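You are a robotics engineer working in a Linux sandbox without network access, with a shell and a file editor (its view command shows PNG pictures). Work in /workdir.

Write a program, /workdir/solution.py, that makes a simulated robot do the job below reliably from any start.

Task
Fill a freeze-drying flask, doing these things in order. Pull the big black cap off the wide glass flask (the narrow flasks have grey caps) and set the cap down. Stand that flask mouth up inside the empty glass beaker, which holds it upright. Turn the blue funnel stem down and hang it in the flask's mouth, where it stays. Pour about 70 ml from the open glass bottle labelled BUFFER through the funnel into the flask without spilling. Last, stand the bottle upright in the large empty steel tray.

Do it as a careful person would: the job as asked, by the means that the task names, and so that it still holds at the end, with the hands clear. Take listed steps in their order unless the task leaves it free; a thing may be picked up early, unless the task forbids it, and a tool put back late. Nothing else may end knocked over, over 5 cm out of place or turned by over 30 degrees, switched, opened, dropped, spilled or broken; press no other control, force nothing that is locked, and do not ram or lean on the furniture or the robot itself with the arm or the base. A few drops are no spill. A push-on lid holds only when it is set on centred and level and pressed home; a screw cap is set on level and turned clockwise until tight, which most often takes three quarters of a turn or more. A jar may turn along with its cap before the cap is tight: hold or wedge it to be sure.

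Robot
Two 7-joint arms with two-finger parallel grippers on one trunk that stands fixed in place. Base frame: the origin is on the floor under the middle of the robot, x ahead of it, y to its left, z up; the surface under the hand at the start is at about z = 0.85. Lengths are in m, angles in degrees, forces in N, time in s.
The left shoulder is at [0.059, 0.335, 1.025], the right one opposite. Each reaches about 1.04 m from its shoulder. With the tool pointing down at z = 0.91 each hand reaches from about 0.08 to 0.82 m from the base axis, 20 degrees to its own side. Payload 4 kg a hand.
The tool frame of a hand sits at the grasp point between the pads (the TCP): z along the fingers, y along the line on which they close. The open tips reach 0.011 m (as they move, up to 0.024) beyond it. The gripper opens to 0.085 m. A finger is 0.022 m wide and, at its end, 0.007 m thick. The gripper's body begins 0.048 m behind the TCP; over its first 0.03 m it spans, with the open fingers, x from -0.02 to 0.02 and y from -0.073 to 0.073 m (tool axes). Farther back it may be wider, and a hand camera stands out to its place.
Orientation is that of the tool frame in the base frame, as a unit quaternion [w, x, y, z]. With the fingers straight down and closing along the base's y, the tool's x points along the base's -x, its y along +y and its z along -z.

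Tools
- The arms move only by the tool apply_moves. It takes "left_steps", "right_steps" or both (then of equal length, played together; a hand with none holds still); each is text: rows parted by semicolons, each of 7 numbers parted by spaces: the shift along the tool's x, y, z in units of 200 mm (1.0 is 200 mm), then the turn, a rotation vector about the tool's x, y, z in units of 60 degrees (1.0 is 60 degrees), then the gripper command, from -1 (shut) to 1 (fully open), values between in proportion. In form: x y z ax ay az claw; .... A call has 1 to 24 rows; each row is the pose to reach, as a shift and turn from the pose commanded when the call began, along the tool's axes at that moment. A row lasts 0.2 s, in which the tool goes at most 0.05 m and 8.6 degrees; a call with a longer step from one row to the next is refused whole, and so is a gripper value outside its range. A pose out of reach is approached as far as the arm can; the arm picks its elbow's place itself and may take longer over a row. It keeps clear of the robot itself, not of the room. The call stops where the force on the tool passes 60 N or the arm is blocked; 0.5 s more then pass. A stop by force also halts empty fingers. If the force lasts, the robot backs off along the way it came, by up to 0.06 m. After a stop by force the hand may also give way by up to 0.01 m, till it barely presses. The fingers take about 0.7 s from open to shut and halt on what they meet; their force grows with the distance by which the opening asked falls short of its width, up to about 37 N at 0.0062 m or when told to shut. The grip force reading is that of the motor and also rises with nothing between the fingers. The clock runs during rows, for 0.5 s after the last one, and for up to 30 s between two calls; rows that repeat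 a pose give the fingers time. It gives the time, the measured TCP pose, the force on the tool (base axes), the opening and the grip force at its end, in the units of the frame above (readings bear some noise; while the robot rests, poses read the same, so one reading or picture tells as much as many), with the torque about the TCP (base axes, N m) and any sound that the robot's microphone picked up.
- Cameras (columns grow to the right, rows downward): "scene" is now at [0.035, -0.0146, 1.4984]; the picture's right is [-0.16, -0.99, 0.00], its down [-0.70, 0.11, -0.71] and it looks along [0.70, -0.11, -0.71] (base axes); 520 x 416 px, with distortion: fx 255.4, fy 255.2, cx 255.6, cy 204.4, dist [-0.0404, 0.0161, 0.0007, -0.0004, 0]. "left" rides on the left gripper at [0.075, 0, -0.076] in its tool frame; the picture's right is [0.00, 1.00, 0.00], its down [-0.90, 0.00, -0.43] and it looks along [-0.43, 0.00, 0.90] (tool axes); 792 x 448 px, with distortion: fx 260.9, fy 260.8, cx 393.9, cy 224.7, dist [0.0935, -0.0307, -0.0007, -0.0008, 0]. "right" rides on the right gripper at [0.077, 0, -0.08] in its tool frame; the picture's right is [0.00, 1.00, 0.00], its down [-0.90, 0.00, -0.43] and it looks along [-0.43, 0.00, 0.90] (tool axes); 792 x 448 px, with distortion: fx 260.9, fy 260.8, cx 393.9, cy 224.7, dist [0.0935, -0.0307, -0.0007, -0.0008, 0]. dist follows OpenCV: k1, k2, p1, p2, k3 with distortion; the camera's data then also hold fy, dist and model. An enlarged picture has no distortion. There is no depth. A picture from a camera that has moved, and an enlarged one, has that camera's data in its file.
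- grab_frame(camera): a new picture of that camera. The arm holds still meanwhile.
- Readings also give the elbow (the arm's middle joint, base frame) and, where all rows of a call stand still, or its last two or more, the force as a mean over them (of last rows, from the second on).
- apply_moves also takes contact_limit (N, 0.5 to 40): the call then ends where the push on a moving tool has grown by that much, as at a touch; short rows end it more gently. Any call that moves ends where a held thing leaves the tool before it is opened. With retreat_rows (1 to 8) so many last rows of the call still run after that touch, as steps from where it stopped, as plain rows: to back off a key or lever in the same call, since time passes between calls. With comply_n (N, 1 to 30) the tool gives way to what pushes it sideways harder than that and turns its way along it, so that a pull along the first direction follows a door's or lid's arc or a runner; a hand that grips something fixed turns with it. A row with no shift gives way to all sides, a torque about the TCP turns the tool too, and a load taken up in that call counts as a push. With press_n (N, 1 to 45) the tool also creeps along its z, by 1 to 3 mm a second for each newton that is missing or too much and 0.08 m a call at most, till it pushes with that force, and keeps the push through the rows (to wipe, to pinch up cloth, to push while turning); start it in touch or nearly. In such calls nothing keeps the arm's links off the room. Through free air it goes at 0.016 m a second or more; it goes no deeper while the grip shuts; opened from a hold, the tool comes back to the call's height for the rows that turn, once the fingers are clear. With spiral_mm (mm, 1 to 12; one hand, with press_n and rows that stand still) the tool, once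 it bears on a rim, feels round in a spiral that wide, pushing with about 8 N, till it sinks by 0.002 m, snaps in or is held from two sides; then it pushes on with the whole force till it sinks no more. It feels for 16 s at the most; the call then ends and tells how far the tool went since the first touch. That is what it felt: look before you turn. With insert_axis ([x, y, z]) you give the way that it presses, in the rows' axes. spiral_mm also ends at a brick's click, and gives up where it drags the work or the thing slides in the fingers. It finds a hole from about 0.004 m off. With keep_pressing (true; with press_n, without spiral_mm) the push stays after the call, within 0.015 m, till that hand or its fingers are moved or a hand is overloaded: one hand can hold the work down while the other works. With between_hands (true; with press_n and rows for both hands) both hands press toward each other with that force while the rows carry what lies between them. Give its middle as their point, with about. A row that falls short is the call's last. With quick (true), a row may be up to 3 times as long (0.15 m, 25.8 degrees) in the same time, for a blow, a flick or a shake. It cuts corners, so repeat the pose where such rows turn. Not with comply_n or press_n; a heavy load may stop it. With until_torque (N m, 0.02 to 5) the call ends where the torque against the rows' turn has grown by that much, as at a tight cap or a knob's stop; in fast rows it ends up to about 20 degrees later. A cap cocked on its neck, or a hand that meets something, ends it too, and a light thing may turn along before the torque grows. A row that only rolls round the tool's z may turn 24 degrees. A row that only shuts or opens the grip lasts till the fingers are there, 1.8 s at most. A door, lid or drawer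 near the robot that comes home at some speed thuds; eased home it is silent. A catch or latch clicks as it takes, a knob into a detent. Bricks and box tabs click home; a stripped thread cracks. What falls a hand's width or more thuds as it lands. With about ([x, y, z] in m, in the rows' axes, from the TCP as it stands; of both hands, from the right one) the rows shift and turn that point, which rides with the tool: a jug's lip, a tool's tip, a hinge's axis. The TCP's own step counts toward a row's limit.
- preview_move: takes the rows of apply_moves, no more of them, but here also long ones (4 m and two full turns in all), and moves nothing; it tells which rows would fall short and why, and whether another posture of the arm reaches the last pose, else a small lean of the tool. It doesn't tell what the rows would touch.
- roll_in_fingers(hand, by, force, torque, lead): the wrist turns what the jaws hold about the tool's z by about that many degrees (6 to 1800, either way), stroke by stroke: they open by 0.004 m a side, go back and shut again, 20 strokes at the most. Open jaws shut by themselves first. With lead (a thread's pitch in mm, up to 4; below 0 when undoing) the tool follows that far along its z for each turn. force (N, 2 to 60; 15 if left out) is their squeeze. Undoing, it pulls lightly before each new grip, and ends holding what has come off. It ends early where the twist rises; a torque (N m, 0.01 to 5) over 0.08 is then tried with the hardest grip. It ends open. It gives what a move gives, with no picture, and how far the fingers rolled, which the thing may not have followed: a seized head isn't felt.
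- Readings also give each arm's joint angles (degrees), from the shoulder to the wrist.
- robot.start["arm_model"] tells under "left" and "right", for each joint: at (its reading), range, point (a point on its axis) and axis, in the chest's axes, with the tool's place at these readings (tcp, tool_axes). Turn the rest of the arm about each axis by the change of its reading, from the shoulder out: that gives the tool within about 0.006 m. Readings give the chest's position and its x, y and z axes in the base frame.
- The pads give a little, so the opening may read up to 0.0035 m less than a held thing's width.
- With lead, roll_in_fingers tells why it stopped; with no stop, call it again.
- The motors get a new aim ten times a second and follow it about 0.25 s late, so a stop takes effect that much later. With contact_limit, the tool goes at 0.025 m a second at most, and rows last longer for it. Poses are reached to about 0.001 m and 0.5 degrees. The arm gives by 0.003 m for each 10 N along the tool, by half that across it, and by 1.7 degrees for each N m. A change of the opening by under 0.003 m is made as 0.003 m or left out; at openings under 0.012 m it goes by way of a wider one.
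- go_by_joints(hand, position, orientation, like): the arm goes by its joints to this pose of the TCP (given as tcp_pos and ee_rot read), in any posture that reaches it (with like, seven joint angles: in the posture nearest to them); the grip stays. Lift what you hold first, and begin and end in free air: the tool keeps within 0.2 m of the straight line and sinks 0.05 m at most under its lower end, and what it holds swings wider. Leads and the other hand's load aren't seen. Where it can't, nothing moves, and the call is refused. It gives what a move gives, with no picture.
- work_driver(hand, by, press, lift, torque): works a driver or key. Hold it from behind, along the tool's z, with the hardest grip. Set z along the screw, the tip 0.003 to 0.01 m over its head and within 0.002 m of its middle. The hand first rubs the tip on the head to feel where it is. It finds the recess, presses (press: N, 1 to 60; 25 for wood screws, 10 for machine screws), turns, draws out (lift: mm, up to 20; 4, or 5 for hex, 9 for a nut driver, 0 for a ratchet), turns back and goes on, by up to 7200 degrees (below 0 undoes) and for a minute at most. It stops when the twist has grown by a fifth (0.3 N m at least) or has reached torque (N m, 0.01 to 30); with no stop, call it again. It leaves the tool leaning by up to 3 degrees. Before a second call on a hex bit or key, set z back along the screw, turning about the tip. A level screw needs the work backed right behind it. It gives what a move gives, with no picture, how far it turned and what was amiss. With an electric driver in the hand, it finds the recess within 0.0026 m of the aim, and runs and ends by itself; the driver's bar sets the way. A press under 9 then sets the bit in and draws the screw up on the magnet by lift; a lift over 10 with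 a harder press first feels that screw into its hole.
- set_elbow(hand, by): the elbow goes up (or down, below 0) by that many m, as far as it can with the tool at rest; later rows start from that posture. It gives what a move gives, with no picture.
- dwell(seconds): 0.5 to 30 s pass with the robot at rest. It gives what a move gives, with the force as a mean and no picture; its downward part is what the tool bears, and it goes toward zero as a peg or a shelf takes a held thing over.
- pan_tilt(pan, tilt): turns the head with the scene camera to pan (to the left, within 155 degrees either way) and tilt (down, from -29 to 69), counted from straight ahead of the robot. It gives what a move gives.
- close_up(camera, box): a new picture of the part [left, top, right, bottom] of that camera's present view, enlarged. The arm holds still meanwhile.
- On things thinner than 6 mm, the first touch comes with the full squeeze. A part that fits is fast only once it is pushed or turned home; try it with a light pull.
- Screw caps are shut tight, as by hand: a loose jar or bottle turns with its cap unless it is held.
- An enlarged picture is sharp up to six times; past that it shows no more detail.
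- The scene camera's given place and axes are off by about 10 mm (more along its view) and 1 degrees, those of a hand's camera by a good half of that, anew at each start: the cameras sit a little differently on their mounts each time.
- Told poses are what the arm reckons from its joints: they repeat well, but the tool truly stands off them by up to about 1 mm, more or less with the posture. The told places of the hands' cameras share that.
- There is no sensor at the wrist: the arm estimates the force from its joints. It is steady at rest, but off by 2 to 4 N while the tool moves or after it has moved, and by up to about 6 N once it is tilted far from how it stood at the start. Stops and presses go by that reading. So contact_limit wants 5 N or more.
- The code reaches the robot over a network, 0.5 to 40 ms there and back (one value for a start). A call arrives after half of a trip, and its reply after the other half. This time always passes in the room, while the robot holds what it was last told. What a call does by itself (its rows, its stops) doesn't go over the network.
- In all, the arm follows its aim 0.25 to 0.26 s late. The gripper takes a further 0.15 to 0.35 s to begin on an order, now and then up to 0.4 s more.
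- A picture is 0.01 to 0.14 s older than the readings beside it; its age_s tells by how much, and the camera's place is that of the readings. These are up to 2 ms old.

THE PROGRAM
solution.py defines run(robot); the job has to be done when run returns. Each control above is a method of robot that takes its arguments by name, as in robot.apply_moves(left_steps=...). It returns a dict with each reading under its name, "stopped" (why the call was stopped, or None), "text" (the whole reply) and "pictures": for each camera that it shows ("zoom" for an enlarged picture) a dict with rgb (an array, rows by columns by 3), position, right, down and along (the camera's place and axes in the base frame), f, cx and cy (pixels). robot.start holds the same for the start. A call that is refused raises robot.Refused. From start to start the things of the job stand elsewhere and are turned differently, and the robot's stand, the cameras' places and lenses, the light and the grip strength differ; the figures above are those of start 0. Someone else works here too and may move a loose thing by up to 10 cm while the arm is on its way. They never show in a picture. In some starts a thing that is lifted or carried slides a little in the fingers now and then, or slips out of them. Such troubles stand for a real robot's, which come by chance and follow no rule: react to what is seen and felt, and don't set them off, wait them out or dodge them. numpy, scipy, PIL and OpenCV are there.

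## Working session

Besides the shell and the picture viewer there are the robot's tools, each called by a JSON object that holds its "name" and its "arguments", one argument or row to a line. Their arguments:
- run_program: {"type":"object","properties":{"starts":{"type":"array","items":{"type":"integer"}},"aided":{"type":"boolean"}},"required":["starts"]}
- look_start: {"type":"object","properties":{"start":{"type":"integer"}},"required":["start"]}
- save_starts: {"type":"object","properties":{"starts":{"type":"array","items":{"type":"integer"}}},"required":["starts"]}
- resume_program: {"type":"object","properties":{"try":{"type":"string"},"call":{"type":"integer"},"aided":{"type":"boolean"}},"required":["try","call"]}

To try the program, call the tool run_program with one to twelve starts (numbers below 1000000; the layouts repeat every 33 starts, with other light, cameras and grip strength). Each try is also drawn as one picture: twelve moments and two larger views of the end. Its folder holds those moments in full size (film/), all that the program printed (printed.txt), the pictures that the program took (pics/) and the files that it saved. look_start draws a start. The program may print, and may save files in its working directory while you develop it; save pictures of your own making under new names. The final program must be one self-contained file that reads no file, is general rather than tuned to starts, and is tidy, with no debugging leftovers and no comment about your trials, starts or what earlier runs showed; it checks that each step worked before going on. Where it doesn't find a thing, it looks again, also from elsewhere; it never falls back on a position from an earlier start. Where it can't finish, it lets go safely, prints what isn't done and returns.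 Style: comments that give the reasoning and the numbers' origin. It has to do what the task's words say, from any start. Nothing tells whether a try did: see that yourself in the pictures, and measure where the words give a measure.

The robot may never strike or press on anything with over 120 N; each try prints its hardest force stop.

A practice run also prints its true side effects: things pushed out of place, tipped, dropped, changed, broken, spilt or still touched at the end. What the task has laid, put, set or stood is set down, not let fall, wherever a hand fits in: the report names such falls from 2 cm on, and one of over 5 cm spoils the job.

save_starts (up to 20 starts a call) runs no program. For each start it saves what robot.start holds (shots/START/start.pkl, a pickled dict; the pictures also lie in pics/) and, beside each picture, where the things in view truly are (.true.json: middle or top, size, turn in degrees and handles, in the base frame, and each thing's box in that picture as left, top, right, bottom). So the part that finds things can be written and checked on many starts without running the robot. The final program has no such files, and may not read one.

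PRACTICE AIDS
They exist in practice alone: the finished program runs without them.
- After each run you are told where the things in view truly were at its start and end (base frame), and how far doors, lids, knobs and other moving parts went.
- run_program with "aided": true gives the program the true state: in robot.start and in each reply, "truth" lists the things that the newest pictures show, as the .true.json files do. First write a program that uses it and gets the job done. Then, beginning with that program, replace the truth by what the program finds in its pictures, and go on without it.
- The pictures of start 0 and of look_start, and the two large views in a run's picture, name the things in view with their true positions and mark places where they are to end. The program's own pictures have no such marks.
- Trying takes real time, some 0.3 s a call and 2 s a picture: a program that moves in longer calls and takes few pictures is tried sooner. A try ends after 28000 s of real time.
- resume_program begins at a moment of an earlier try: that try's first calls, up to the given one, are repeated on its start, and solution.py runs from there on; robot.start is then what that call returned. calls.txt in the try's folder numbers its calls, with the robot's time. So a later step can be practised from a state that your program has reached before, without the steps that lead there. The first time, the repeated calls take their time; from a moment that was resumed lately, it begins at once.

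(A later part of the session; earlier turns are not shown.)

{"name": "run_program", "arguments": {
  "starts": [0,1,9,3,10,11],
  "aided": true
}}

```text
start 0: the program ran to its end; ended at 576 s after 270 calls; force stops 0; side effects: none; picture: runs/023_start0/film.png
truly, at the start (base frame, m): wide glass flask middle [0.76, 0.07, 0.885], turned -116.0 degrees; lab beaker middle [0.397, 0.073, 0.897], turned -139.0 degrees; funnel middle [0.383, 0.218, 0.912], turned -85.0 degrees; lab bottle middle [0.474, -0.416, 0.918], turned 4.0 degrees; steel instrument tray top [0.374, -0.105, 0.851], turned 92.0 degrees; steel instrument tray middle [0.374, -0.105, 0.861], turned 92.0 degrees; cap middle [0.63, -0.37, 0.863], turned -90.0 degrees
truly, at the end (base frame, m): wide glass flask middle [0.396, 0.069, 0.914], turned 96.0 degrees; lab beaker middle [0.397, 0.071, 0.897], turned -139.0 degrees; funnel middle [0.398, 0.078, 0.966], turned 69.0 degrees; lab bottle middle [0.373, -0.105, 0.919], turned 53.0 degrees; steel instrument tray top [0.374, -0.105, 0.851], turned 92.0 degrees
truly, parts that move: valve knob turns from 0 (shut) to 180 (open) degrees: -0 at the start, -0 to -0 on the way, -0 at the end; freeze dryer door turns from 0 (shut) to 115 (open) degrees: 0 at the start, 0 to 0 on the way, 0 at the end; valve knob turns from 0 (shut) to 180 (open) degrees: -0 at the start, -0 to -0 on the way, -0 at the end; valve knob turns from 0 (shut) to 180 (open) degrees: 0 at the start, 0 to 0 on the way, 0 at the end; valve knob turns from 0 (shut) to 180 (open) degrees: -0 at the start, -0 to -0 on the way, -0 at the end; cool key slides from 0 (shut) to 2 (open) mm: -0 at the start, -0 to -0 on the way, -0 at the end; freeze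 dryer power switch turns from 11 (shut) to -11 (open) degrees: 11 at the start, 11 to 11 on the way, 11 at the end; vacuum key slides from 0 (shut) to 2 (open) mm: -0 at the start, -0 to -0 on the way, -0 at the end
faults ['A']
  <fault A @41>  heard 42 thud
Trouble: the wide flask slipped out of the left hand @44.
  [53 hunt wide flask None]Trouble: the funnel is not where it was @126.
  [135 hunt funnel None]233:23 236:50 239:61 242:67 245:69 Done; the flask holds about 69 ml.
real 653 cpu 66 calls 268 refused 2

start 1: the program ran to its end; ended at 795 s after 359 calls; force stops 0; side effects: buffer bottle tipped; buffer bottle was dropped, not set down; picture: runs/023_start1/film.png
truly, at the start (base frame, m): wide glass flask middle [0.76, 0.02, 0.885], turned -116.0 degrees; lab beaker middle [0.423, 0.029, 0.897], turned 151.0 degrees; funnel middle [0.369, 0.285, 0.912], turned 54.0 degrees; lab bottle middle [0.551, -0.145, 0.918], turned -88.0 degrees; steel instrument tray top [0.494, -0.328, 0.851], turned -76.0 degrees; steel instrument tray middle [0.494, -0.328, 0.861], turned -76.0 degrees
truly, at the end (base frame, m): wide glass flask middle [0.42, 0.032, 0.914], turned 95.0 degrees; lab beaker middle [0.422, 0.03, 0.897], turned 151.0 degrees; funnel middle [0.42, 0.041, 0.966], turned 83.0 degrees; lab bottle middle [0.502, -0.293, 0.886], turned -10.0 degrees; steel instrument tray top [0.494, -0.328, 0.851], turned -76.0 degrees; steel instrument tray middle [0.494, -0.328, 0.861], turned -76.0 degrees
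truly, parts that move: valve knob turns from 0 (shut) to 180 (open) degrees: -0 at the start, -0 to -0 on the way, -0 at the end; front carton flap turns from 0 (shut) to 180 (open) degrees: 104 at the start, 104 to 104 on the way, 104 at the end; valve knob turns from 0 (shut) to 180 (open) degrees: 0 at the start, 0 to 0 on the way, 0 at the end; valve knob turns from 0 (shut) to 180 (open) degrees: -0 at the start, -0 to -0 on the way, -0 at the end; freeze dryer door turns from 0 (shut) to 115 (open) degrees: 0 at the start, 0 to 0 on the way, 0 at the end; cool key slides from 0 (shut) to 2 (open) mm: -0 at the start, -0 to -0 on the way, -0 at the end; vacuum key slides from 0 (shut) to 2 (open) mm: -0 at the start, -0 to -0 on the way, -0 at the end
faults ['E']
199:34 202:55 205:64 208:65 211:68   <fault E @221>Trouble: the bottle slipped out of the right hand @224.
Trouble: the bottle was not found @277.
Trouble: the bottle was not found @326.
Trouble: the left arm fell short of a pose @345.
Trouble: the left arm fell short of a pose @346.
Trouble: the left arm fell short of a pose @347.
Trouble: the left arm fell short of a pose @348.
Trouble: the left arm fell short of a pose @349.
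Trouble: the left arm fell short of a pose @350.
Trouble: the left arm fell short of a pose @351.
Trouble: the left arm fell short of a pose @352.
Trouble: the left arm fell short of a pose @353.
Trouble: the left arm fell short of a pose @354.
Trouble: the left arm fell short of a pose @355.
Trouble: the left arm fell short of a pose @356.
Trouble: the left arm fell short of a pose @357.
The left hand could not be taken clear.
Not done: standing the bottle in the tray
real 851 cpu 87 calls 357 refused 2

start 9: the program ran to its end; ended at 580 s after 264 calls; force stops 0; side effects: none; picture: runs/023_start9/film.png
truly, at the start (base frame, m): wide glass flask middle [0.76, 0.02, 0.885], turned -116.0 degrees; lab beaker middle [0.377, 0.044, 0.897], turned -4.0 degrees; funnel middle [0.53, 0.164, 0.912], turned 139.0 degrees; lab bottle middle [0.526, -0.452, 0.918], turned 121.0 degrees; steel instrument tray top [0.39, -0.205, 0.851], turned 85.0 degrees; steel instrument tray middle [0.39, -0.205, 0.861], turned 85.0 degrees
truly, at the end (base frame, m): wide glass flask middle [0.379, 0.049, 0.914], turned 111.0 degrees; lab beaker middle [0.378, 0.048, 0.897], turned -3.0 degrees; funnel middle [0.385, 0.054, 0.965], turned 45.0 degrees; lab bottle middle [0.393, -0.204, 0.919], turned -179.0 degrees; steel instrument tray top [0.39, -0.205, 0.851], turned 85.0 degrees
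truly, parts that move: valve knob turns from 0 (shut) to 180 (open) degrees: -0 at the start, -0 to -0 on the way, -0 at the end; front carton flap turns from 0 (shut) to 180 (open) degrees: 104 at the start, 104 to 104 on the way, 104 at the end; back carton flap turns from 0 (shut) to 180 (open) degrees: 104 at the start, 104 to 104 on the way, 104 at the end; valve knob turns from 0 (shut) to 180 (open) degrees: -0 at the start, -0 to -0 on the way, -0 at the end; valve knob turns from 0 (shut) to 180 (open) degrees: 0 at the start, 0 to 0 on the way, 0 at the end; freeze dryer door turns from 0 (shut) to 115 (open) degrees: 0 at the start, 0 to 0 on the way, 0 at the end; cool key slides from 0 (shut) to 2 (open) mm: -0 at the start, -0 to -0 on the way, -0 at the end; freeze dryer power switch turns from 11 (shut) to -11 (open) degrees: 11 at the start, 11 to 11 on the way, 11 at the end
faults ['a']
  <fault a @42>  heard 43 thud
Trouble: the wide flask slipped out of the left hand @45.
  [53 hunt wide flask None]Trouble: the left hand got no good hold of the wide flask @60.
228:28 231:49 234:64 237:67 240:69 Done; the flask holds about 69 ml.
real 681 cpu 87 calls 262 refused 2

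start 3: the program ran to its end; ended at 588 s after 271 calls; force stops 0; side effects: none; picture: runs/023_start3/film.png
truly, at the start (base frame, m): wide glass flask middle [0.76, 0.07, 0.885], turned -116.0 degrees; lab beaker middle [0.475, -0.058, 0.897], turned -77.0 degrees; funnel middle [0.429, 0.162, 0.912], turned 170.0 degrees; lab bottle middle [0.533, -0.246, 0.918], turned 91.0 degrees; steel instrument tray top [0.378, -0.264, 0.851], turned 64.0 degrees; steel instrument tray middle [0.378, -0.264, 0.861], turned 64.0 degrees
truly, at the end (base frame, m): wide glass flask middle [0.475, -0.055, 0.914], turned 94.0 degrees; lab beaker middle [0.475, -0.055, 0.897], turned -77.0 degrees; funnel middle [0.482, -0.05, 0.966], turned 31.0 degrees; lab bottle middle [0.378, -0.264, 0.919], turned 105.0 degrees; steel instrument tray top [0.378, -0.264, 0.851], turned 64.0 degrees
truly, parts that move: valve knob turns from 0 (shut) to 180 (open) degrees: -0 at the start, -0 to -0 on the way, -0 at the end; front carton flap turns from 0 (shut) to 180 (open) degrees: 104 at the start, 104 to 104 on the way, 104 at the end; back carton flap turns from 0 (shut) to 180 (open) degrees: 104 at the start, 104 to 104 on the way, 104 at the end; freeze dryer door turns from 0 (shut) to 115 (open) degrees: 0 at the start, 0 to 0 on the way, 0 at the end; valve knob turns from 0 (shut) to 180 (open) degrees: -0 at the start, -0 to -0 on the way, -0 at the end; valve knob turns from 0 (shut) to 180 (open) degrees: 0 at the start, 0 to 0 on the way, 0 at the end; valve knob turns from 0 (shut) to 180 (open) degrees: -0 at the start, -0 to -0 on the way, -0 at the end; cool key slides from 0 (shut) to 2 (open) mm: -0 at the start, -0 to -0 on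 the way, -0 at the end
faults ['A', 'D']
  <fault A @41>  heard 42 thud
Trouble: the wide flask slipped out of the left hand @44.
  [53 hunt wide flask None]227:39 230:55 233:63 236:70 Done; the flask holds about 70 ml.
real 661 cpu 63 calls 268 refused 3

start 10: the program ran to its end; ended at 690 s after 319 calls; force stops 0; side effects: none; picture: runs/023_start10/film.png
truly, at the start (base frame, m): wide glass flask middle [0.81, 0.07, 0.885], turned -116.0 degrees; lab beaker middle [0.441, 0.14, 0.897], turned -4.0 degrees; funnel middle [0.503, 0.337, 0.912], turned 21.0 degrees; lab bottle middle [0.625, -0.454, 0.918], turned -91.0 degrees; steel instrument tray top [0.477, -0.319, 0.851], turned -79.0 degrees; steel instrument tray middle [0.477, -0.319, 0.861], turned -79.0 degrees; cap middle [0.68, -0.37, 0.863], turned -90.0 degrees
truly, at the end (base frame, m): wide glass flask middle [0.438, 0.139, 0.914], turned 99.0 degrees; lab beaker middle [0.436, 0.139, 0.897], turned -4.0 degrees; funnel middle [0.437, 0.148, 0.966], turned 89.0 degrees; lab bottle middle [0.479, -0.315, 0.919], turned -60.0 degrees; steel instrument tray top [0.477, -0.319, 0.851], turned -79.0 degrees
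truly, parts that move: valve knob turns from 0 (shut) to 180 (open) degrees: -0 at the start, -0 to -0 on the way, -0 at the end; front carton flap turns from 0 (shut) to 180 (open) degrees: 104 at the start, 104 to 104 on the way, 104 at the end; back carton flap turns from 0 (shut) to 180 (open) degrees: 104 at the start, 104 to 104 on the way, 104 at the end; freeze dryer door turns from 0 (shut) to 115 (open) degrees: 0 at the start, 0 to 0 on the way, 0 at the end; valve knob turns from 0 (shut) to 180 (open) degrees: -0 at the start, -0 to -0 on the way, -0 at the end; valve knob turns from 0 (shut) to 180 (open) degrees: 0 at the start, 0 to 0 on the way, 0 at the end; first manifold knob turns from 0 (shut) to 180 (open) degrees: 0 at the start, 0 to 0 on the way, 0 at the end; second manifold knob turns from 0 (shut) to 180 (open) degrees: 0 at the start, 0 to 0 on the way, 0 at the end
faults ['A', 'a']
  <fault A @41>  heard 42 thud
Trouble: the wide flask slipped out of the left hand @44.
  [52 hunt wide flask None]  <fault a @62>  heard 63 thud, thud
Trouble: the wide flask slipped out of the left hand @65.
  [72 hunt wide flask None]Trouble: the bottle is not where it was @130.
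  [138 hunt bottle None]  STOPPED 144 apply_moves stopped in row 2 (right hand): the held thing left the tool; the commanded pose is now the measured one
  heard 144 thud
Trouble: the wide flask slipped out of the right hand @145.
Trouble: the funnel is not where it was @156.
  [165 hunt funnel None]Trouble: the left hand got no good hold of the funnel @181.
284:26 287:52 290:62 293:68 Done; the flask holds about 68 ml.
real 823 cpu 92 calls 319 refused 0

start 11: the program ran to its end; ended at 819 s after 366 calls; force stops 0; side effects: none; picture: runs/023_start11/film.png
truly, at the start (base frame, m): wide glass flask middle [0.76, 0.07, 0.885], turned -116.0 degrees; lab beaker middle [0.517, -0.078, 0.897], turned -28.0 degrees; funnel middle [0.553, 0.365, 0.912], turned 49.0 degrees; lab bottle middle [0.753, -0.324, 0.918], turned -147.0 degrees; steel instrument tray top [0.39, -0.23, 0.851], turned -90.0 degrees; steel instrument tray middle [0.39, -0.23, 0.861], turned -90.0 degrees; long-port rubber valve middle [0.713, 0.174, 0.869], turned -170.0 degrees; white tabbed stopper middle [0.718, 0.281, 0.865], turned 115.0 degrees; white tabbed stopper middle [0.713, 0.302, 0.862], turned -10.0 degrees; white tabbed stopper middle [0.706, 0.327, 0.863], turned 53.0 degrees
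truly, at the end (base frame, m): wide glass flask middle [0.517, -0.091, 0.914], turned 94.0 degrees; lab beaker middle [0.516, -0.09, 0.897], turned -6.0 degrees; funnel middle [0.508, -0.087, 0.966], turned 151.0 degrees; lab bottle middle [0.389, -0.229, 0.919], turned -45.0 degrees; steel instrument tray top [0.39, -0.23, 0.851], turned -90.0 degrees
truly, parts that move: valve knob turns from 0 (shut) to 180 (open) degrees: -0 at the start, -0 to -0 on the way, -0 at the end; front carton flap turns from 0 (shut) to 180 (open) degrees: 104 at the start, 104 to 104 on the way, 104 at the end; back carton flap turns from 0 (shut) to 180 (open) degrees: 104 at the start, 104 to 104 on the way, 104 at the end; freeze dryer door turns from 0 (shut) to 115 (open) degrees: 0 at the start, 0 to 0 on the way, 0 at the end; valve knob turns from 0 (shut) to 180 (open) degrees: -0 at the start, -0 to -0 on the way, -0 at the end; valve knob turns from 0 (shut) to 180 (open) degrees: 0 at the start, 0 to 0 on the way, 0 at the end; valve knob turns from 0 (shut) to 180 (open) degrees: -0 at the start, -0 to -0 on the way, -0 at the end; first manifold knob turns from 0 (shut) to 180 (open) degrees: 0 at the start, 0 to 0 on the way, 0 at the end
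faults ['A', 'F']
  <fault A @41>  heard 42 thud
Trouble: the wide flask slipped out of the left hand @44.
  [53 hunt wide flask None]  STOPPED 77 apply_moves stopped in row 10 (right hand): the held thing left the tool; the commanded pose is now the measured one
  heard 77 pop, thud, thud
  [90 hunt black cap None]Trouble: the left hand got no good hold of the funnel @155.
  <fault F @166>  heard 167 thud
Trouble: the funnel slipped out of the left hand @169.
  [177 hunt funnel None]  STOPPED 206 go_by_joints stopped (right hand): the held thing left the tool; the commanded pose is now the measured one
  heard 206 thud
Trouble: the funnel slipped out of the right hand @207.
  [218 hunt funnel None]Trouble: the right arm has no clear way to where it is needed @218.
327:26 330:53 333:63 336:66 339:69 Done; the flask holds about 69 ml.
real 874 cpu 105 calls 362 refused 4
```

```bash
cd /workdir; ls; wc -l src/*.py; cat mk.sh; ls runs | tail -20
```

```text
__pycache__
ed.py
exp1.py
exp2.py
exp3.py
exp4.py
exp5.py
exp6.py
exp7.py
exp8.py
expbase.py
hold.py
kin.py
last.sh
lib0.py
ls_truth.py
mk.sh
mkfault.py
mock.py
off.py
pics
replay.py
runs
sheet.py
shots
show.py
solution.py
src
start0
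t_dbg.py
t_drop.py
t_find.py
t_fing.py
t_fl.py
t_g.py
t_g2.py
t_l10.py
t_l6.py
t_l7.py
t_l8.py
t_l9.py
t_lev.py
t_lev2.py
t_lev3.py
t_lev4.py
t_lev5.py
t_neck.py
t_pic.py
t_prof.py
t_rank.py
t_set.py
t_tray.py
t_use.py
tmp
vis0.py
   67 src/dev.py
  274 src/p1.py
  262 src/p2.py
  426 src/p3.py
  162 src/p4.py
  235 src/p5.py
  549 src/p6.py
 1975 total
cat src/p[1-9].py > tmp/prog.py; if [ "$1" = final ]; then cp tmp/prog.py solution.py; else cat tmp/prog.py src/dev.py $1 > solution.py; fi; python -m py_compile solution.py; wc -l solution.py
021_start211
021_start212
021_start213
021_start214
021_start216
021_start217
022_start0
022_start1
022_start2
022_start3
022_start4
022_start5
022_start6
022_start7
023_start0
023_start1
023_start10
023_start11
023_start3
023_start9
```

```bash
cd /workdir; cat src/p1.py src/p2.py
```

```text
"""Fill a freeze-drying flask.

The left hand lifts the wide flask and holds it while the right hand pulls the cap off,
sets it down, takes the flask by its neck and stands it in the beaker.  The left hand
lifts the funnel by its stem and passes it to the right hand, which pinches its wall and
hangs it in the flask.  The right hand pours while the left camera reads the level, and
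then stands the bottle in the tray.

All things are found with the two hand cameras, whose places on their mounts are first
measured from the pictures themselves.  Units are m, degrees and ml.  A pose is a 4 x 4
matrix in the base frame; most functions also take stacks of them.
"""
import contextlib
import copy
import itertools
import math
from dataclasses import dataclass, field

import cv2
import numpy as np
from scipy.ndimage import gaussian_filter, gaussian_filter1d, maximum_filter1d
from scipy.optimize import least_squares
from scipy.spatial.transform import Rotation

TABLE = 0.85                      # height of the bench, as given
TALLEST = 0.14                    # no loose thing on it is higher: the bottle measures 0.136
UP = np.array([0.0, 0.0, 1.0])
RANDOM = np.random.default_rng(0)


class Trouble(Exception):
    """A step did not work out; the message says how."""


# ---------------------------------------------------------------- geometry

def unit(v):
    v = np.asarray(v, float)
    return v / np.maximum(np.linalg.norm(v, axis=-1, keepdims=True), 1e-12)


def turn(axis, degrees):
    return Rotation.from_rotvec(unit(axis) * math.radians(degrees)).as_matrix()


def level(heading):
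    """The level unit vector with this heading (0 is ahead, 90 is to the left)."""
    return np.array([math.cos(math.radians(heading)), math.sin(math.radians(heading)), 0.0])


def heading_of(v):
    return math.degrees(math.atan2(v[1], v[0]))


def angle_between(a, b):
    return np.degrees(np.arccos(np.clip((unit(a) * unit(b)).sum(-1), -1, 1)))


def pose(place=(0, 0, 0), axes=np.eye(3)):
    place, axes = np.asarray(place, float), np.asarray(axes, float)
    T = np.zeros(np.broadcast_shapes(place.shape[:-1], axes.shape[:-2]) + (4, 4))
    T[..., :3, :3], T[..., :3, 3], T[..., 3, 3] = axes, place, 1.0
    return T


def axes_of(z, x):
    """The axes whose z is given and whose x comes nearest to the given one."""
    z = unit(z)
    x = unit(np.asarray(x, float) - z * (z @ x))
    return np.column_stack([x, np.cross(z, x), z])


def tool(heading, pitch, roll=0.0):
    """Tool axes: fingers along `heading`, `pitch` below level, camera on top at roll 0."""
    return (turn(UP, heading) @ turn([0, 1, 0], pitch) @ axes_of([1, 0, 0], UP)
            @ turn(UP, roll))


def nudge(change):
    """The pose given by three shifts and a rotation vector."""
    return pose(change[:3], Rotation.from_rotvec(change[3:]).as_matrix())


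def moved(T, by):
    return pose(T[:3, 3] + by, T[:3, :3])


def backed(T, by):
    return moved(T, -by * T[:3, 2])


def carry(T, points):
    """Points (n, 3) given in the frame(s) T, in the base frame."""
    return np.asarray(points) @ np.swapaxes(T[..., :3, :3], -1, -2) + T[..., None, :3, 3]


def at(T, *point):
    return T[:3, :3] @ np.array(point, float) + T[:3, 3]


def inverse(T):
    return np.linalg.inv(T)


def turn_between(A, B):
    """Rotation vector(s) in the base frame that take the axes of pose A to those of B."""
    R = B[..., :3, :3] @ np.swapaxes(A[..., :3, :3], -1, -2)
    return Rotation.from_matrix(R.reshape(-1, 3, 3)).as_rotvec().reshape(R.shape[:-1])


def between(A, B, share):
    R = Rotation.from_rotvec(turn_between(A, B) * share).as_matrix()
    return pose(A[..., :3, 3] + share * (B - A)[..., :3, 3], R @ A[..., :3, :3])


def steps_between(A, B, shift, degrees):
    """How many steps of at most this shift and turn lead from A to B."""
    return max(1, math.ceil(np.linalg.norm((B - A)[..., :3, 3], axis=-1).max() / shift),
               math.ceil(np.degrees(np.linalg.norm(turn_between(A, B), axis=-1)).max() / degrees))


# ---------------------------------------------------------------- arm model

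# Lengths, joint senses and ranges are those of robot.start["arm_model"], without its
# offsets of 5 mm.  That is enough to foresee where the links go.
UPPER_ARM, FOREARM, WRIST_TO_TCP = 0.421, 0.3143, 0.3095
SHOULDER = {'left': np.array([0.06, 0.33, 1.025]), 'right': np.array([0.06, -0.33, 1.025])}
SENSE = {'left': np.array([-1, 1, 1, 1, 1, 1, 1]), 'right': np.array([1, 1, -1, 1, -1, 1, -1])}
# The elbow is kept bent by 14 degrees or more, so that model errors never leave a pose out of reach.
JOINT_MIN = np.array([-175, -126, -175, 14, -175, -117, -175])
JOINT_MAX = np.array([175, 126, 175, 145, 175, 117, 175])
ELBOW_SWINGS = np.radians(np.arange(-45, 106, 15))    # from straight up, outward positive


def about(axis, angle):
    """Rotation matrices about y (axis 1) or z (axis 2), for an array of angles in radians."""
    a, b = (axis + 1) % 3, (axis + 2) % 3
    R = np.zeros(np.shape(angle) + (3, 3))
    R[..., axis, axis] = 1
    R[..., a, a] = R[..., b, b] = np.cos(angle)
    R[..., b, a] = np.sin(angle)
    R[..., a, b] = -R[..., b, a]
    return R


def forward(side, joints):
    """Tool pose, elbow, wrist and the seven joint axes for joint angles (..., 7)."""
    q = np.radians(joints * SENSE[side])
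    R, axes = np.eye(3), []
    for i in range(7):
        R = R @ about(2 - i % 2, q[..., i])
        axes.append(R[..., 2 - i % 2])
    elbow = SHOULDER[side] + UPPER_ARM * axes[2]
    wrist = elbow + FOREARM * axes[4]
    return pose(wrist + WRIST_TO_TCP * axes[6], R * [-1, -1, 1]), elbow, wrist, np.stack(axes, -2)


def postures(side, T):
    """All joint angles (n, 7) that reach a tool pose, for a range of elbow swings."""
    d = T[:3, 3] - WRIST_TO_TCP * T[:3, 2] - SHOULDER[side]
    span = np.linalg.norm(d)
    if not UPPER_ARM - FOREARM < span < UPPER_ARM + FOREARM:
        return np.zeros((0, 7))
    along = (UPPER_ARM ** 2 - FOREARM ** 2 + span ** 2) / (2 * span)
    high = unit(UP - d * d[2] / span ** 2)
    out = np.cross(high, d / span) * (1 if side == 'left' else -1)
    ring = np.outer(np.cos(ELBOW_SWINGS), high) + np.outer(np.sin(ELBOW_SWINGS), out)
    upper = along * d / span + math.sqrt(UPPER_ARM ** 2 - along ** 2) * ring

    def bend(v, sign):                    # the z and y turns that bring z onto v
        return np.arctan2(sign * v[:, 1], sign * v[:, 0]), sign * np.radians(angle_between(v, UP))

    found = []
    for shoulder_sign, wrist_sign in itertools.product((1, -1), repeat=2):
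        q1, q2 = bend(upper, shoulder_sign)
        R = about(2, q1) @ about(1, q2)
        q3, q4 = bend(np.einsum('nji,nj->ni', R, d - upper), 1)
        rest = np.swapaxes(R @ about(2, q3) @ about(1, q4), 1, 2) @ (T[:3, :3] * [-1, -1, 1])
        q5, q6 = bend(rest[:, :, 2], wrist_sign)
        q7 = np.arctan2(wrist_sign * rest[:, 2, 1], -wrist_sign * rest[:, 2, 0])
        found.append(np.degrees(np.column_stack([q1, q2, q3, q4, q5, q6, q7])) * SENSE[side])
    found = np.concatenate(found)
    return found[joint_room(found) > 5]


def joint_room(joints):
    return np.minimum(joints - JOINT_MIN, JOINT_MAX - joints).min(-1)


def follow(side, joints, T):
    """The joints (n, 7) after a short row to T, and how far the tool falls short.

    apply_moves changes the joints as little as it can, like damped least squares.
    """
    for last in (False, False, False, True):
        now, elbow, wrist, axes = forward(side, joints)
        miss = np.concatenate([(T - now)[:, :3, 3], turn_between(now, T)], 1)
        if last:
            return joints, np.linalg.norm(miss, axis=1)
        pivots = np.stack([elbow * 0 + SHOULDER[side]] * 3 + [elbow] + [wrist] * 3, 1)
        J = np.concatenate([np.cross(axes, now[:, None, :3, 3] - pivots), axes], 2)
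        pull = np.linalg.solve(np.swapaxes(J, 1, 2) @ J + 1e-4 * np.eye(6), miss[..., None])
        joints = joints + np.degrees(J @ pull)[..., 0] * SENSE[side]


# ---------------------------------------------------------------- solids

def finger_balls(gap):
    """Tips, pads and inner links of the fingers as balls (x, y, z, radius) in the tool frame."""
    return np.array([[0, s * y, z, r] for s in (1, -1) for y, z, r in (
        (gap / 2 + 0.003, 0.012, 0.010), (gap / 2 + 0.006, -0.008, 0.012),
        (gap / 4 + 0.014, -0.042, 0.019))])


def hand_balls(gap):
    """The rest of the hand, from the given gripper sizes and from pictures of it."""
    sides = [[x, s * y, z, r] for s in (1, -1) for x, y, z, r in (
        (0, gap / 2 + 0.016, -0.032, 0.016),          # middle finger joint
        (0, 0.044 + gap / 7, -0.065, 0.020),          # outer link
        (0, 0.035, -0.090, 0.024),                    # knuckle
        (0.055, 0.028, -0.162, 0.024))]               # sensor bar on the wrist
    return np.array(sides + [
        [0, 0, -0.078, 0.030], [0, 0, -0.112, 0.043], [0, 0, -0.148, 0.044],      # body
        [-0.048, 0, -0.118, 0.022],                                               # cable box
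        [0.082, 0, -0.088, 0.024], [0.055, 0, -0.108, 0.016],                     # camera, stalk
        [0, 0, -0.19, 0.047], [0, 0, -0.23, 0.047], [0, 0, -0.27, 0.05], [0, 0, -0.31, 0.053]])


@dataclass
class Block:
    """An upright box that stands on the floor; `corners` are its low and high x, y in `frame`."""
    corners: tuple
    top: float
    frame: np.ndarray = field(default_factory=pose)

    def distance(self, points):
        xy = (points - self.frame[:3, 3]) @ self.frame[:3, :2]
        out = np.maximum(self.corners[0] - xy, xy - self.corners[1])
        out = np.concatenate([out, points[..., 2:] - self.top], -1)
        return np.linalg.norm(np.maximum(out, 0), axis=-1) + np.minimum(out.max(-1), 0)


@dataclass
class Column:
    """An upright cylinder that stands on the floor."""
    middle: np.ndarray
    radius: float
    top: float

    def distance(self, points):
        side = np.linalg.norm(points[..., :2] - self.middle[:2], axis=-1) - self.radius
        over = points[..., 2] - self.top
        return np.hypot(np.maximum(side, 0), np.maximum(over, 0)) + np.minimum(np.maximum(side, over), 0)


@dataclass
class Balls:
    middles: np.ndarray
    radii: np.ndarray

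    def distance(self, points):
        flat, distances = points.reshape(-1, 3), []
        for part in np.array_split(flat, 1 + len(flat) * len(self.radii) // 500_000):     # to spare memory
            squares = (part ** 2).sum(1)[:, None] - 2 * part @ self.middles.T + (self.middles ** 2).sum(1)
            distances.append((np.sqrt(np.maximum(squares, 0)) - self.radii).min(1))
        return np.concatenate(distances).reshape(points.shape[:-1])


def bench_up_to(height):
    """All room over the bench up to a height.  Its edge lies 0.24 m or more ahead of the robot."""
    return Block(((0.24, -2), (2, 2)), TABLE + height)


MAST = Column(np.zeros(3), 0.075, 1.58)       # the robot's own mast and head


# ---------------------------------------------------------------- moving an arm

class NoWay(Trouble):
    """No clear way was found; the arm has not left the free air."""


class Slipped(Trouble):
    """The thing in a hand has left it."""


class Arm:
    """One arm: its readings, what it holds, and moves that are checked before they are made."""

    def __init__(self, cell, side):
        self.cell, self.side = cell, side
        self.opening = 0.085          # as last commanded; 0 means shut with full force
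        self.load = None              # the Thing in the fingers
        self.hold = None              # its pose in the tool frame
        self.first_gap = self.last_gap = 0.0      # at the grip, and after the last move
        self.ahead = None             # the joints along the path that was last planned
        self.mount = np.zeros(6)      # shift and turn of the camera off its told place
        self.lens = None              # a view of its camera, in the tool frame

    def reading(self, name):
        return self.cell.readings[f'{self.side}_{name}']

    @property
    def pose(self):
        w, x, y, z = self.reading('ee_rot')
        return pose(self.reading('tcp_pos'), Rotation.from_quat([x, y, z, w]).as_matrix())

    @property
    def joints(self):
        return np.array(self.reading('joint angles'), float)

    @property
    def gap(self):
        return self.reading('finger_gap')

    # ---- what the arm takes up

    def balls(self, joints, gap=None):
        """Middles and radii of the arm's balls, and how many of them, first, are fingers and load."""
        T, elbow, wrist, _ = forward(self.side, joints)
        gap = self.gap if gap is None else gap
        front = finger_balls(gap)
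        if self.load:
            load = self.load.shape.balls
            front = np.vstack([front, np.column_stack([carry(self.hold, load[:, :3]), load[:, 3]])])
        local = np.vstack([front, hand_balls(gap)])
        links = ([wrist + (elbow - wrist) * k / 5 for k in range(1, 6)]
                 + [elbow + (SHOULDER[self.side] - elbow) * k / 6 for k in range(1, 7)])
        middles = np.concatenate([carry(T, local[:, :3]), np.stack(links, -2)], -2)
        return middles, np.concatenate([local[:, 3], np.full(len(links), 0.056)]), len(front)

    def solid(self, joints=None):
        """The arm as it stands, or all that it sweeps in a row of postures."""
        middles, radii, _ = self.balls(self.joints[None] if joints is None else joints)
        return Balls(middles.reshape(-1, 3), np.tile(radii, len(middles)))

    def clearance(self, joints, solids, touchable=(), gap=None):
        """The least distance to the solids; fingers and load may meet the touchable ones."""
        middles, radii, front = self.balls(joints, gap)
        # Against its own upper arm, only the hand counts: the links adjoin it.
        own = np.linalg.norm(middles[..., :-13, None, :] - middles[..., None, -4:, :], axis=-1)
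        room = [(own - radii[:-13, None] - radii[-4:]).min((-1, -2))]
        room += [(s.distance(middles) - radii).min(-1) for s in solids]
        room += [(s.distance(middles[..., front:, :]) - radii[front:]).min(-1) for s in touchable]
        return np.min(room, 0)

    # ---- planning

    def weigh(self, paths, costs, solids, touchable, gap):
        """Try each path (poses in a row) from each posture at its first pose.

        Returns the path's number and the joints along it for all that fit, best first.
        """
        firsts = [postures(self.side, path[0]) for path in paths]
        which = np.repeat(np.arange(len(paths)), [len(f) for f in firsts])
        traces = np.concatenate(firsts)[:, None]
        room, slack = np.ones(len(which)), np.full(len(which), 90.0)
        stations = [paths[:, 0]]
        for A, B in itertools.pairwise(paths.swapaxes(0, 1)):
            n = steps_between(A, B, 0.035, 12)
            stations += [between(A, B, k / n) for k in range(1, n + 1)]
        for T in stations:
            if len(which) == 0:
                return []
            joints, short = follow(self.side, traces[:, -1], T[which])
            room = np.minimum(room, self.clearance(joints, solids, touchable, gap))
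            slack = np.minimum(slack, joint_room(joints))
            # A joint that leaps in one short step marks a singular posture.
            keep = (room > 0) & (slack > 5) & (short < 0.003) & (abs(joints - traces[:, -1]).max(1) < 25)
            traces = np.concatenate([traces, joints[:, None]], 1)
            which, traces, room, slack = (a[keep] for a in (which, traces, room, slack))
        # A cost of 1 is worth 10 mm of clearance under 40 mm (3 mm under 12 mm), 10 degrees of
        # joint room under 25, 0.25 m of elbow height or 200 degrees of joint travel.
        cost = (costs[which] + np.maximum(0.04 - room, 0) / 0.01 + np.maximum(0.012 - room, 0) / 0.004
                + np.maximum(25 - slack, 0) / 10 - forward(self.side, traces)[1][..., 2].min(1) / 0.25
                + abs(traces[:, 0] - self.joints).max(1) / 200)
        return [(which[i], traces[i]) for i in np.argsort(cost)]

    def route(self, goal):
        """Postures that lead to the goal joints in straight joint moves, high over all things."""
        start, solids = self.joints, self.cell.overhead(self)
        need = min(0.03, *self.clearance(np.array([start, goal]), solids)) - 0.004

        def clear(a, b):
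            n = max(3, math.ceil(abs(a - b).max() / 6))
            way = np.linspace(a, b, n)
            if self.load:
                lean = angle_between((forward(self.side, way)[0] @ self.hold)[:, :3, 2], UP)
                if lean.max() > self.load.shape.most_lean:
                    return False
            return self.clearance(way, solids).min() > need

        if clear(start, goal):
            return [goal]
        # Otherwise go by way of one posture near the middle, trying the shortest ways first.
        middle = between(*forward(self.side, np.array([start, goal]))[0], 0.5)
        vias = [RANDOM.normal((start + goal) / 2, 25, (150, 7))]
        for _ in range(12):
            place = middle[:3, 3] + RANDOM.normal([0, 0, 0.08], 0.08)
            vias.append(postures(self.side, pose(place, turn(UP, RANDOM.normal(0, 35)) @ middle[:3, :3])))
        vias = np.concatenate(vias)
        vias = vias[(joint_room(vias) > 10) & (self.clearance(vias, solids) > need + 0.01)]
        length = np.linalg.norm(vias - start, axis=1) + np.linalg.norm(vias - goal, axis=1)
        for via in vias[np.argsort(length)[:80]]:
            if clear(start, via) and clear(via, goal):
                return [via, goal]
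        return None

    def reach(self, choices, path, room=None, gap=None):
        """Go to the first pose of the best path, in a posture that suits the rest of it.

        `choices` maps each argument of `path` to its cost.  `room` is what Cell.room gives;
        without it the whole path has to lie high over the things.  Returns the choice made.
        """
        self.rise()
        keys = list(choices)
        paths = np.array([path(key) for key in keys])
        solids, touchable = room or (self.cell.overhead(self), [])
        # After a trouble, chance gets a say, so that the next try is made and seen from elsewhere.
        costs = np.array(list(choices.values())) + RANDOM.normal(0, 0.5 * self.cell.troubles, len(keys))
        ways = self.weigh(paths, costs, solids, touchable, gap) if keys else []
        for number, trace in ways[:40]:
            vias = self.route(trace[0])
            if vias is None:
                continue
            try:
                for via in vias[:-1]:
                    self.swing(via)
                self.swing(trace[0], paths[number, 0])
            except self.cell.robot.Refused:
                continue
            self.ahead = trace
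            return keys[number]
        raise NoWay(f'the {self.side} arm has no clear way to where it is needed')

    def go(self, T):
        self.reach({0: 0}, lambda _: [T])

    # ---- moving

    def swing(self, goal, T=None):
        """A straight joint move, halved until each part is one that go_by_joints takes as it is."""
        start = self.joints
        places = forward(self.side, np.linspace(start, goal, 13))[0][:, :3, 3]
        astray = np.linalg.norm(places - np.linspace(places[0], places[-1], 13), axis=1).max()
        sink = min(places[0, 2], places[-1, 2]) - places[:, 2].min()
        if astray > 0.14 or sink > 0.03:           # its limits are 0.2 and 0.05 m
            self.swing((start + goal) / 2)
            return self.swing(goal, T)
        T = forward(self.side, goal)[0] if T is None else T
        x, y, z, w = Rotation.from_matrix(T[:3, :3]).as_quat().tolist()
        self.cell.note(self.cell.robot.go_by_joints(
            hand=self.side, position=T[:3, 3].tolist(), orientation=[w, x, y, z], like=goal.tolist()))
        self.check_load()
        if self.cell.readings['stopped']:
            raise Trouble(f"the {self.side} arm was stopped: {self.cell.readings['stopped']}")

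    def rows(self, poses, **options):
        """One apply_moves call through these poses; tells whether it ran to its end."""
        local = inverse(self.pose) @ np.array(poses)
        turns = np.degrees(Rotation.from_matrix(local[:, :3, :3]).as_rotvec())
        claw = np.full(len(local), self.opening / 0.085 * 2 - 1)
        table = np.column_stack([local[:, :3, 3] / 0.2, turns / 60, claw])
        text = '; '.join(' '.join(f'{v:.5f}' for v in row) for row in table)
        self.cell.note(self.cell.robot.apply_moves(**{f'{self.side}_steps': text}, **options))
        self.check_load()
        return not self.cell.readings['stopped']

    def slide(self, *poses, step=0.025, degrees=6.0, feel=None):
        """Move straight through the poses.  With `feel` (N) a touch ends it and gives False."""
        way = [self.pose]
        for T in poses:
            n = steps_between(way[-1], T, step, degrees)
            way += [between(way[-1], T, k / n) for k in range(1, n + 1)]
        for i in range(1, len(way), 24):
            if not self.rows(way[i:i + 24], **({'contact_limit': feel} if feel else {})):
                if feel:
                    return False
                raise Trouble(f"the {self.side} arm was stopped: {self.cell.readings['stopped']}")
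        if np.linalg.norm((self.pose - way[-1])[:3, 3]) > 0.012:
            raise Trouble(f'the {self.side} arm fell short of a pose')
        return True

    def shift(self, by, **options):
        return self.slide(moved(self.pose, by), **options)

    def rise(self):
        """Back away from the other hand, and lift hand and load out of the height at which things stand."""
        if not self.load and self.clearance(self.joints, [self.cell.other(self).solid()]) < 0.01:
            self.slide(backed(self.pose, 0.07))
        middles, radii, _ = self.balls(self.joints)
        lack = TABLE + TALLEST + 0.02 - (middles[:-11, 2] - radii[:-11]).min()
        if lack > 0:
            self.shift(UP * (lack + 0.012))

    def set_opening(self, opening):
        self.opening = opening
        self.rows([self.pose] * 3)

    def grip(self, thing, width, T):
        """Shut on a thing of that width at pose T; open again and give False if the gap says otherwise."""
        before = self.opening
        self.set_opening(0.0)
        if not width - 0.005 < self.gap < width + 0.004:      # the pads give by up to 3.5 mm
            self.set_opening(before)
            return False
        self.load, self.hold = thing, inverse(self.pose) @ T
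        self.first_gap, self.last_gap, thing.pose = self.gap, self.gap, T
        return True

    def release(self, opening=0.085):
        self.load = None
        self.set_opening(opening)

    def placing(self, place, heading, up=UP):
        """The tool pose, fingers toward `heading`, that has the load's foot at `place`, its axis along `up`."""
        fingers = heading_of(inverse(self.hold)[:3, 2])
        return pose(place, axes_of(up, level(heading)) @ turn(UP, -fingers)) @ inverse(self.hold)

    def check_load(self):
        """Carry the load's pose along, and notice if it is gone."""
        if not self.load:
            return
        self.load.pose = self.pose @ self.hold
        if self.cell.readings['stopped'] or self.gap < self.last_gap - 0.002:
            stopped = self.cell.readings['stopped']
            self.cell.note({**self.cell.robot.dwell(seconds=1.0), 'stopped': stopped})    # empty fingers shut
        self.last_gap = self.gap
        if self.gap < max(self.first_gap - 0.01, 0.0015):
            thing, self.load = self.load, None
            thing.lost = thing is not self.cell.other(self).load
            if self.gap > 0.0015:         # caught by a narrower part, as a bottle by its neck: set it down
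                if thing.lost:
                    self.shift(UP * (TABLE + 0.03 - self.pose[2, 3]), step=0.004, feel=5)
                self.set_opening(0.085)
            raise Slipped(f'the {thing.name} slipped out of the {self.side} hand')
```

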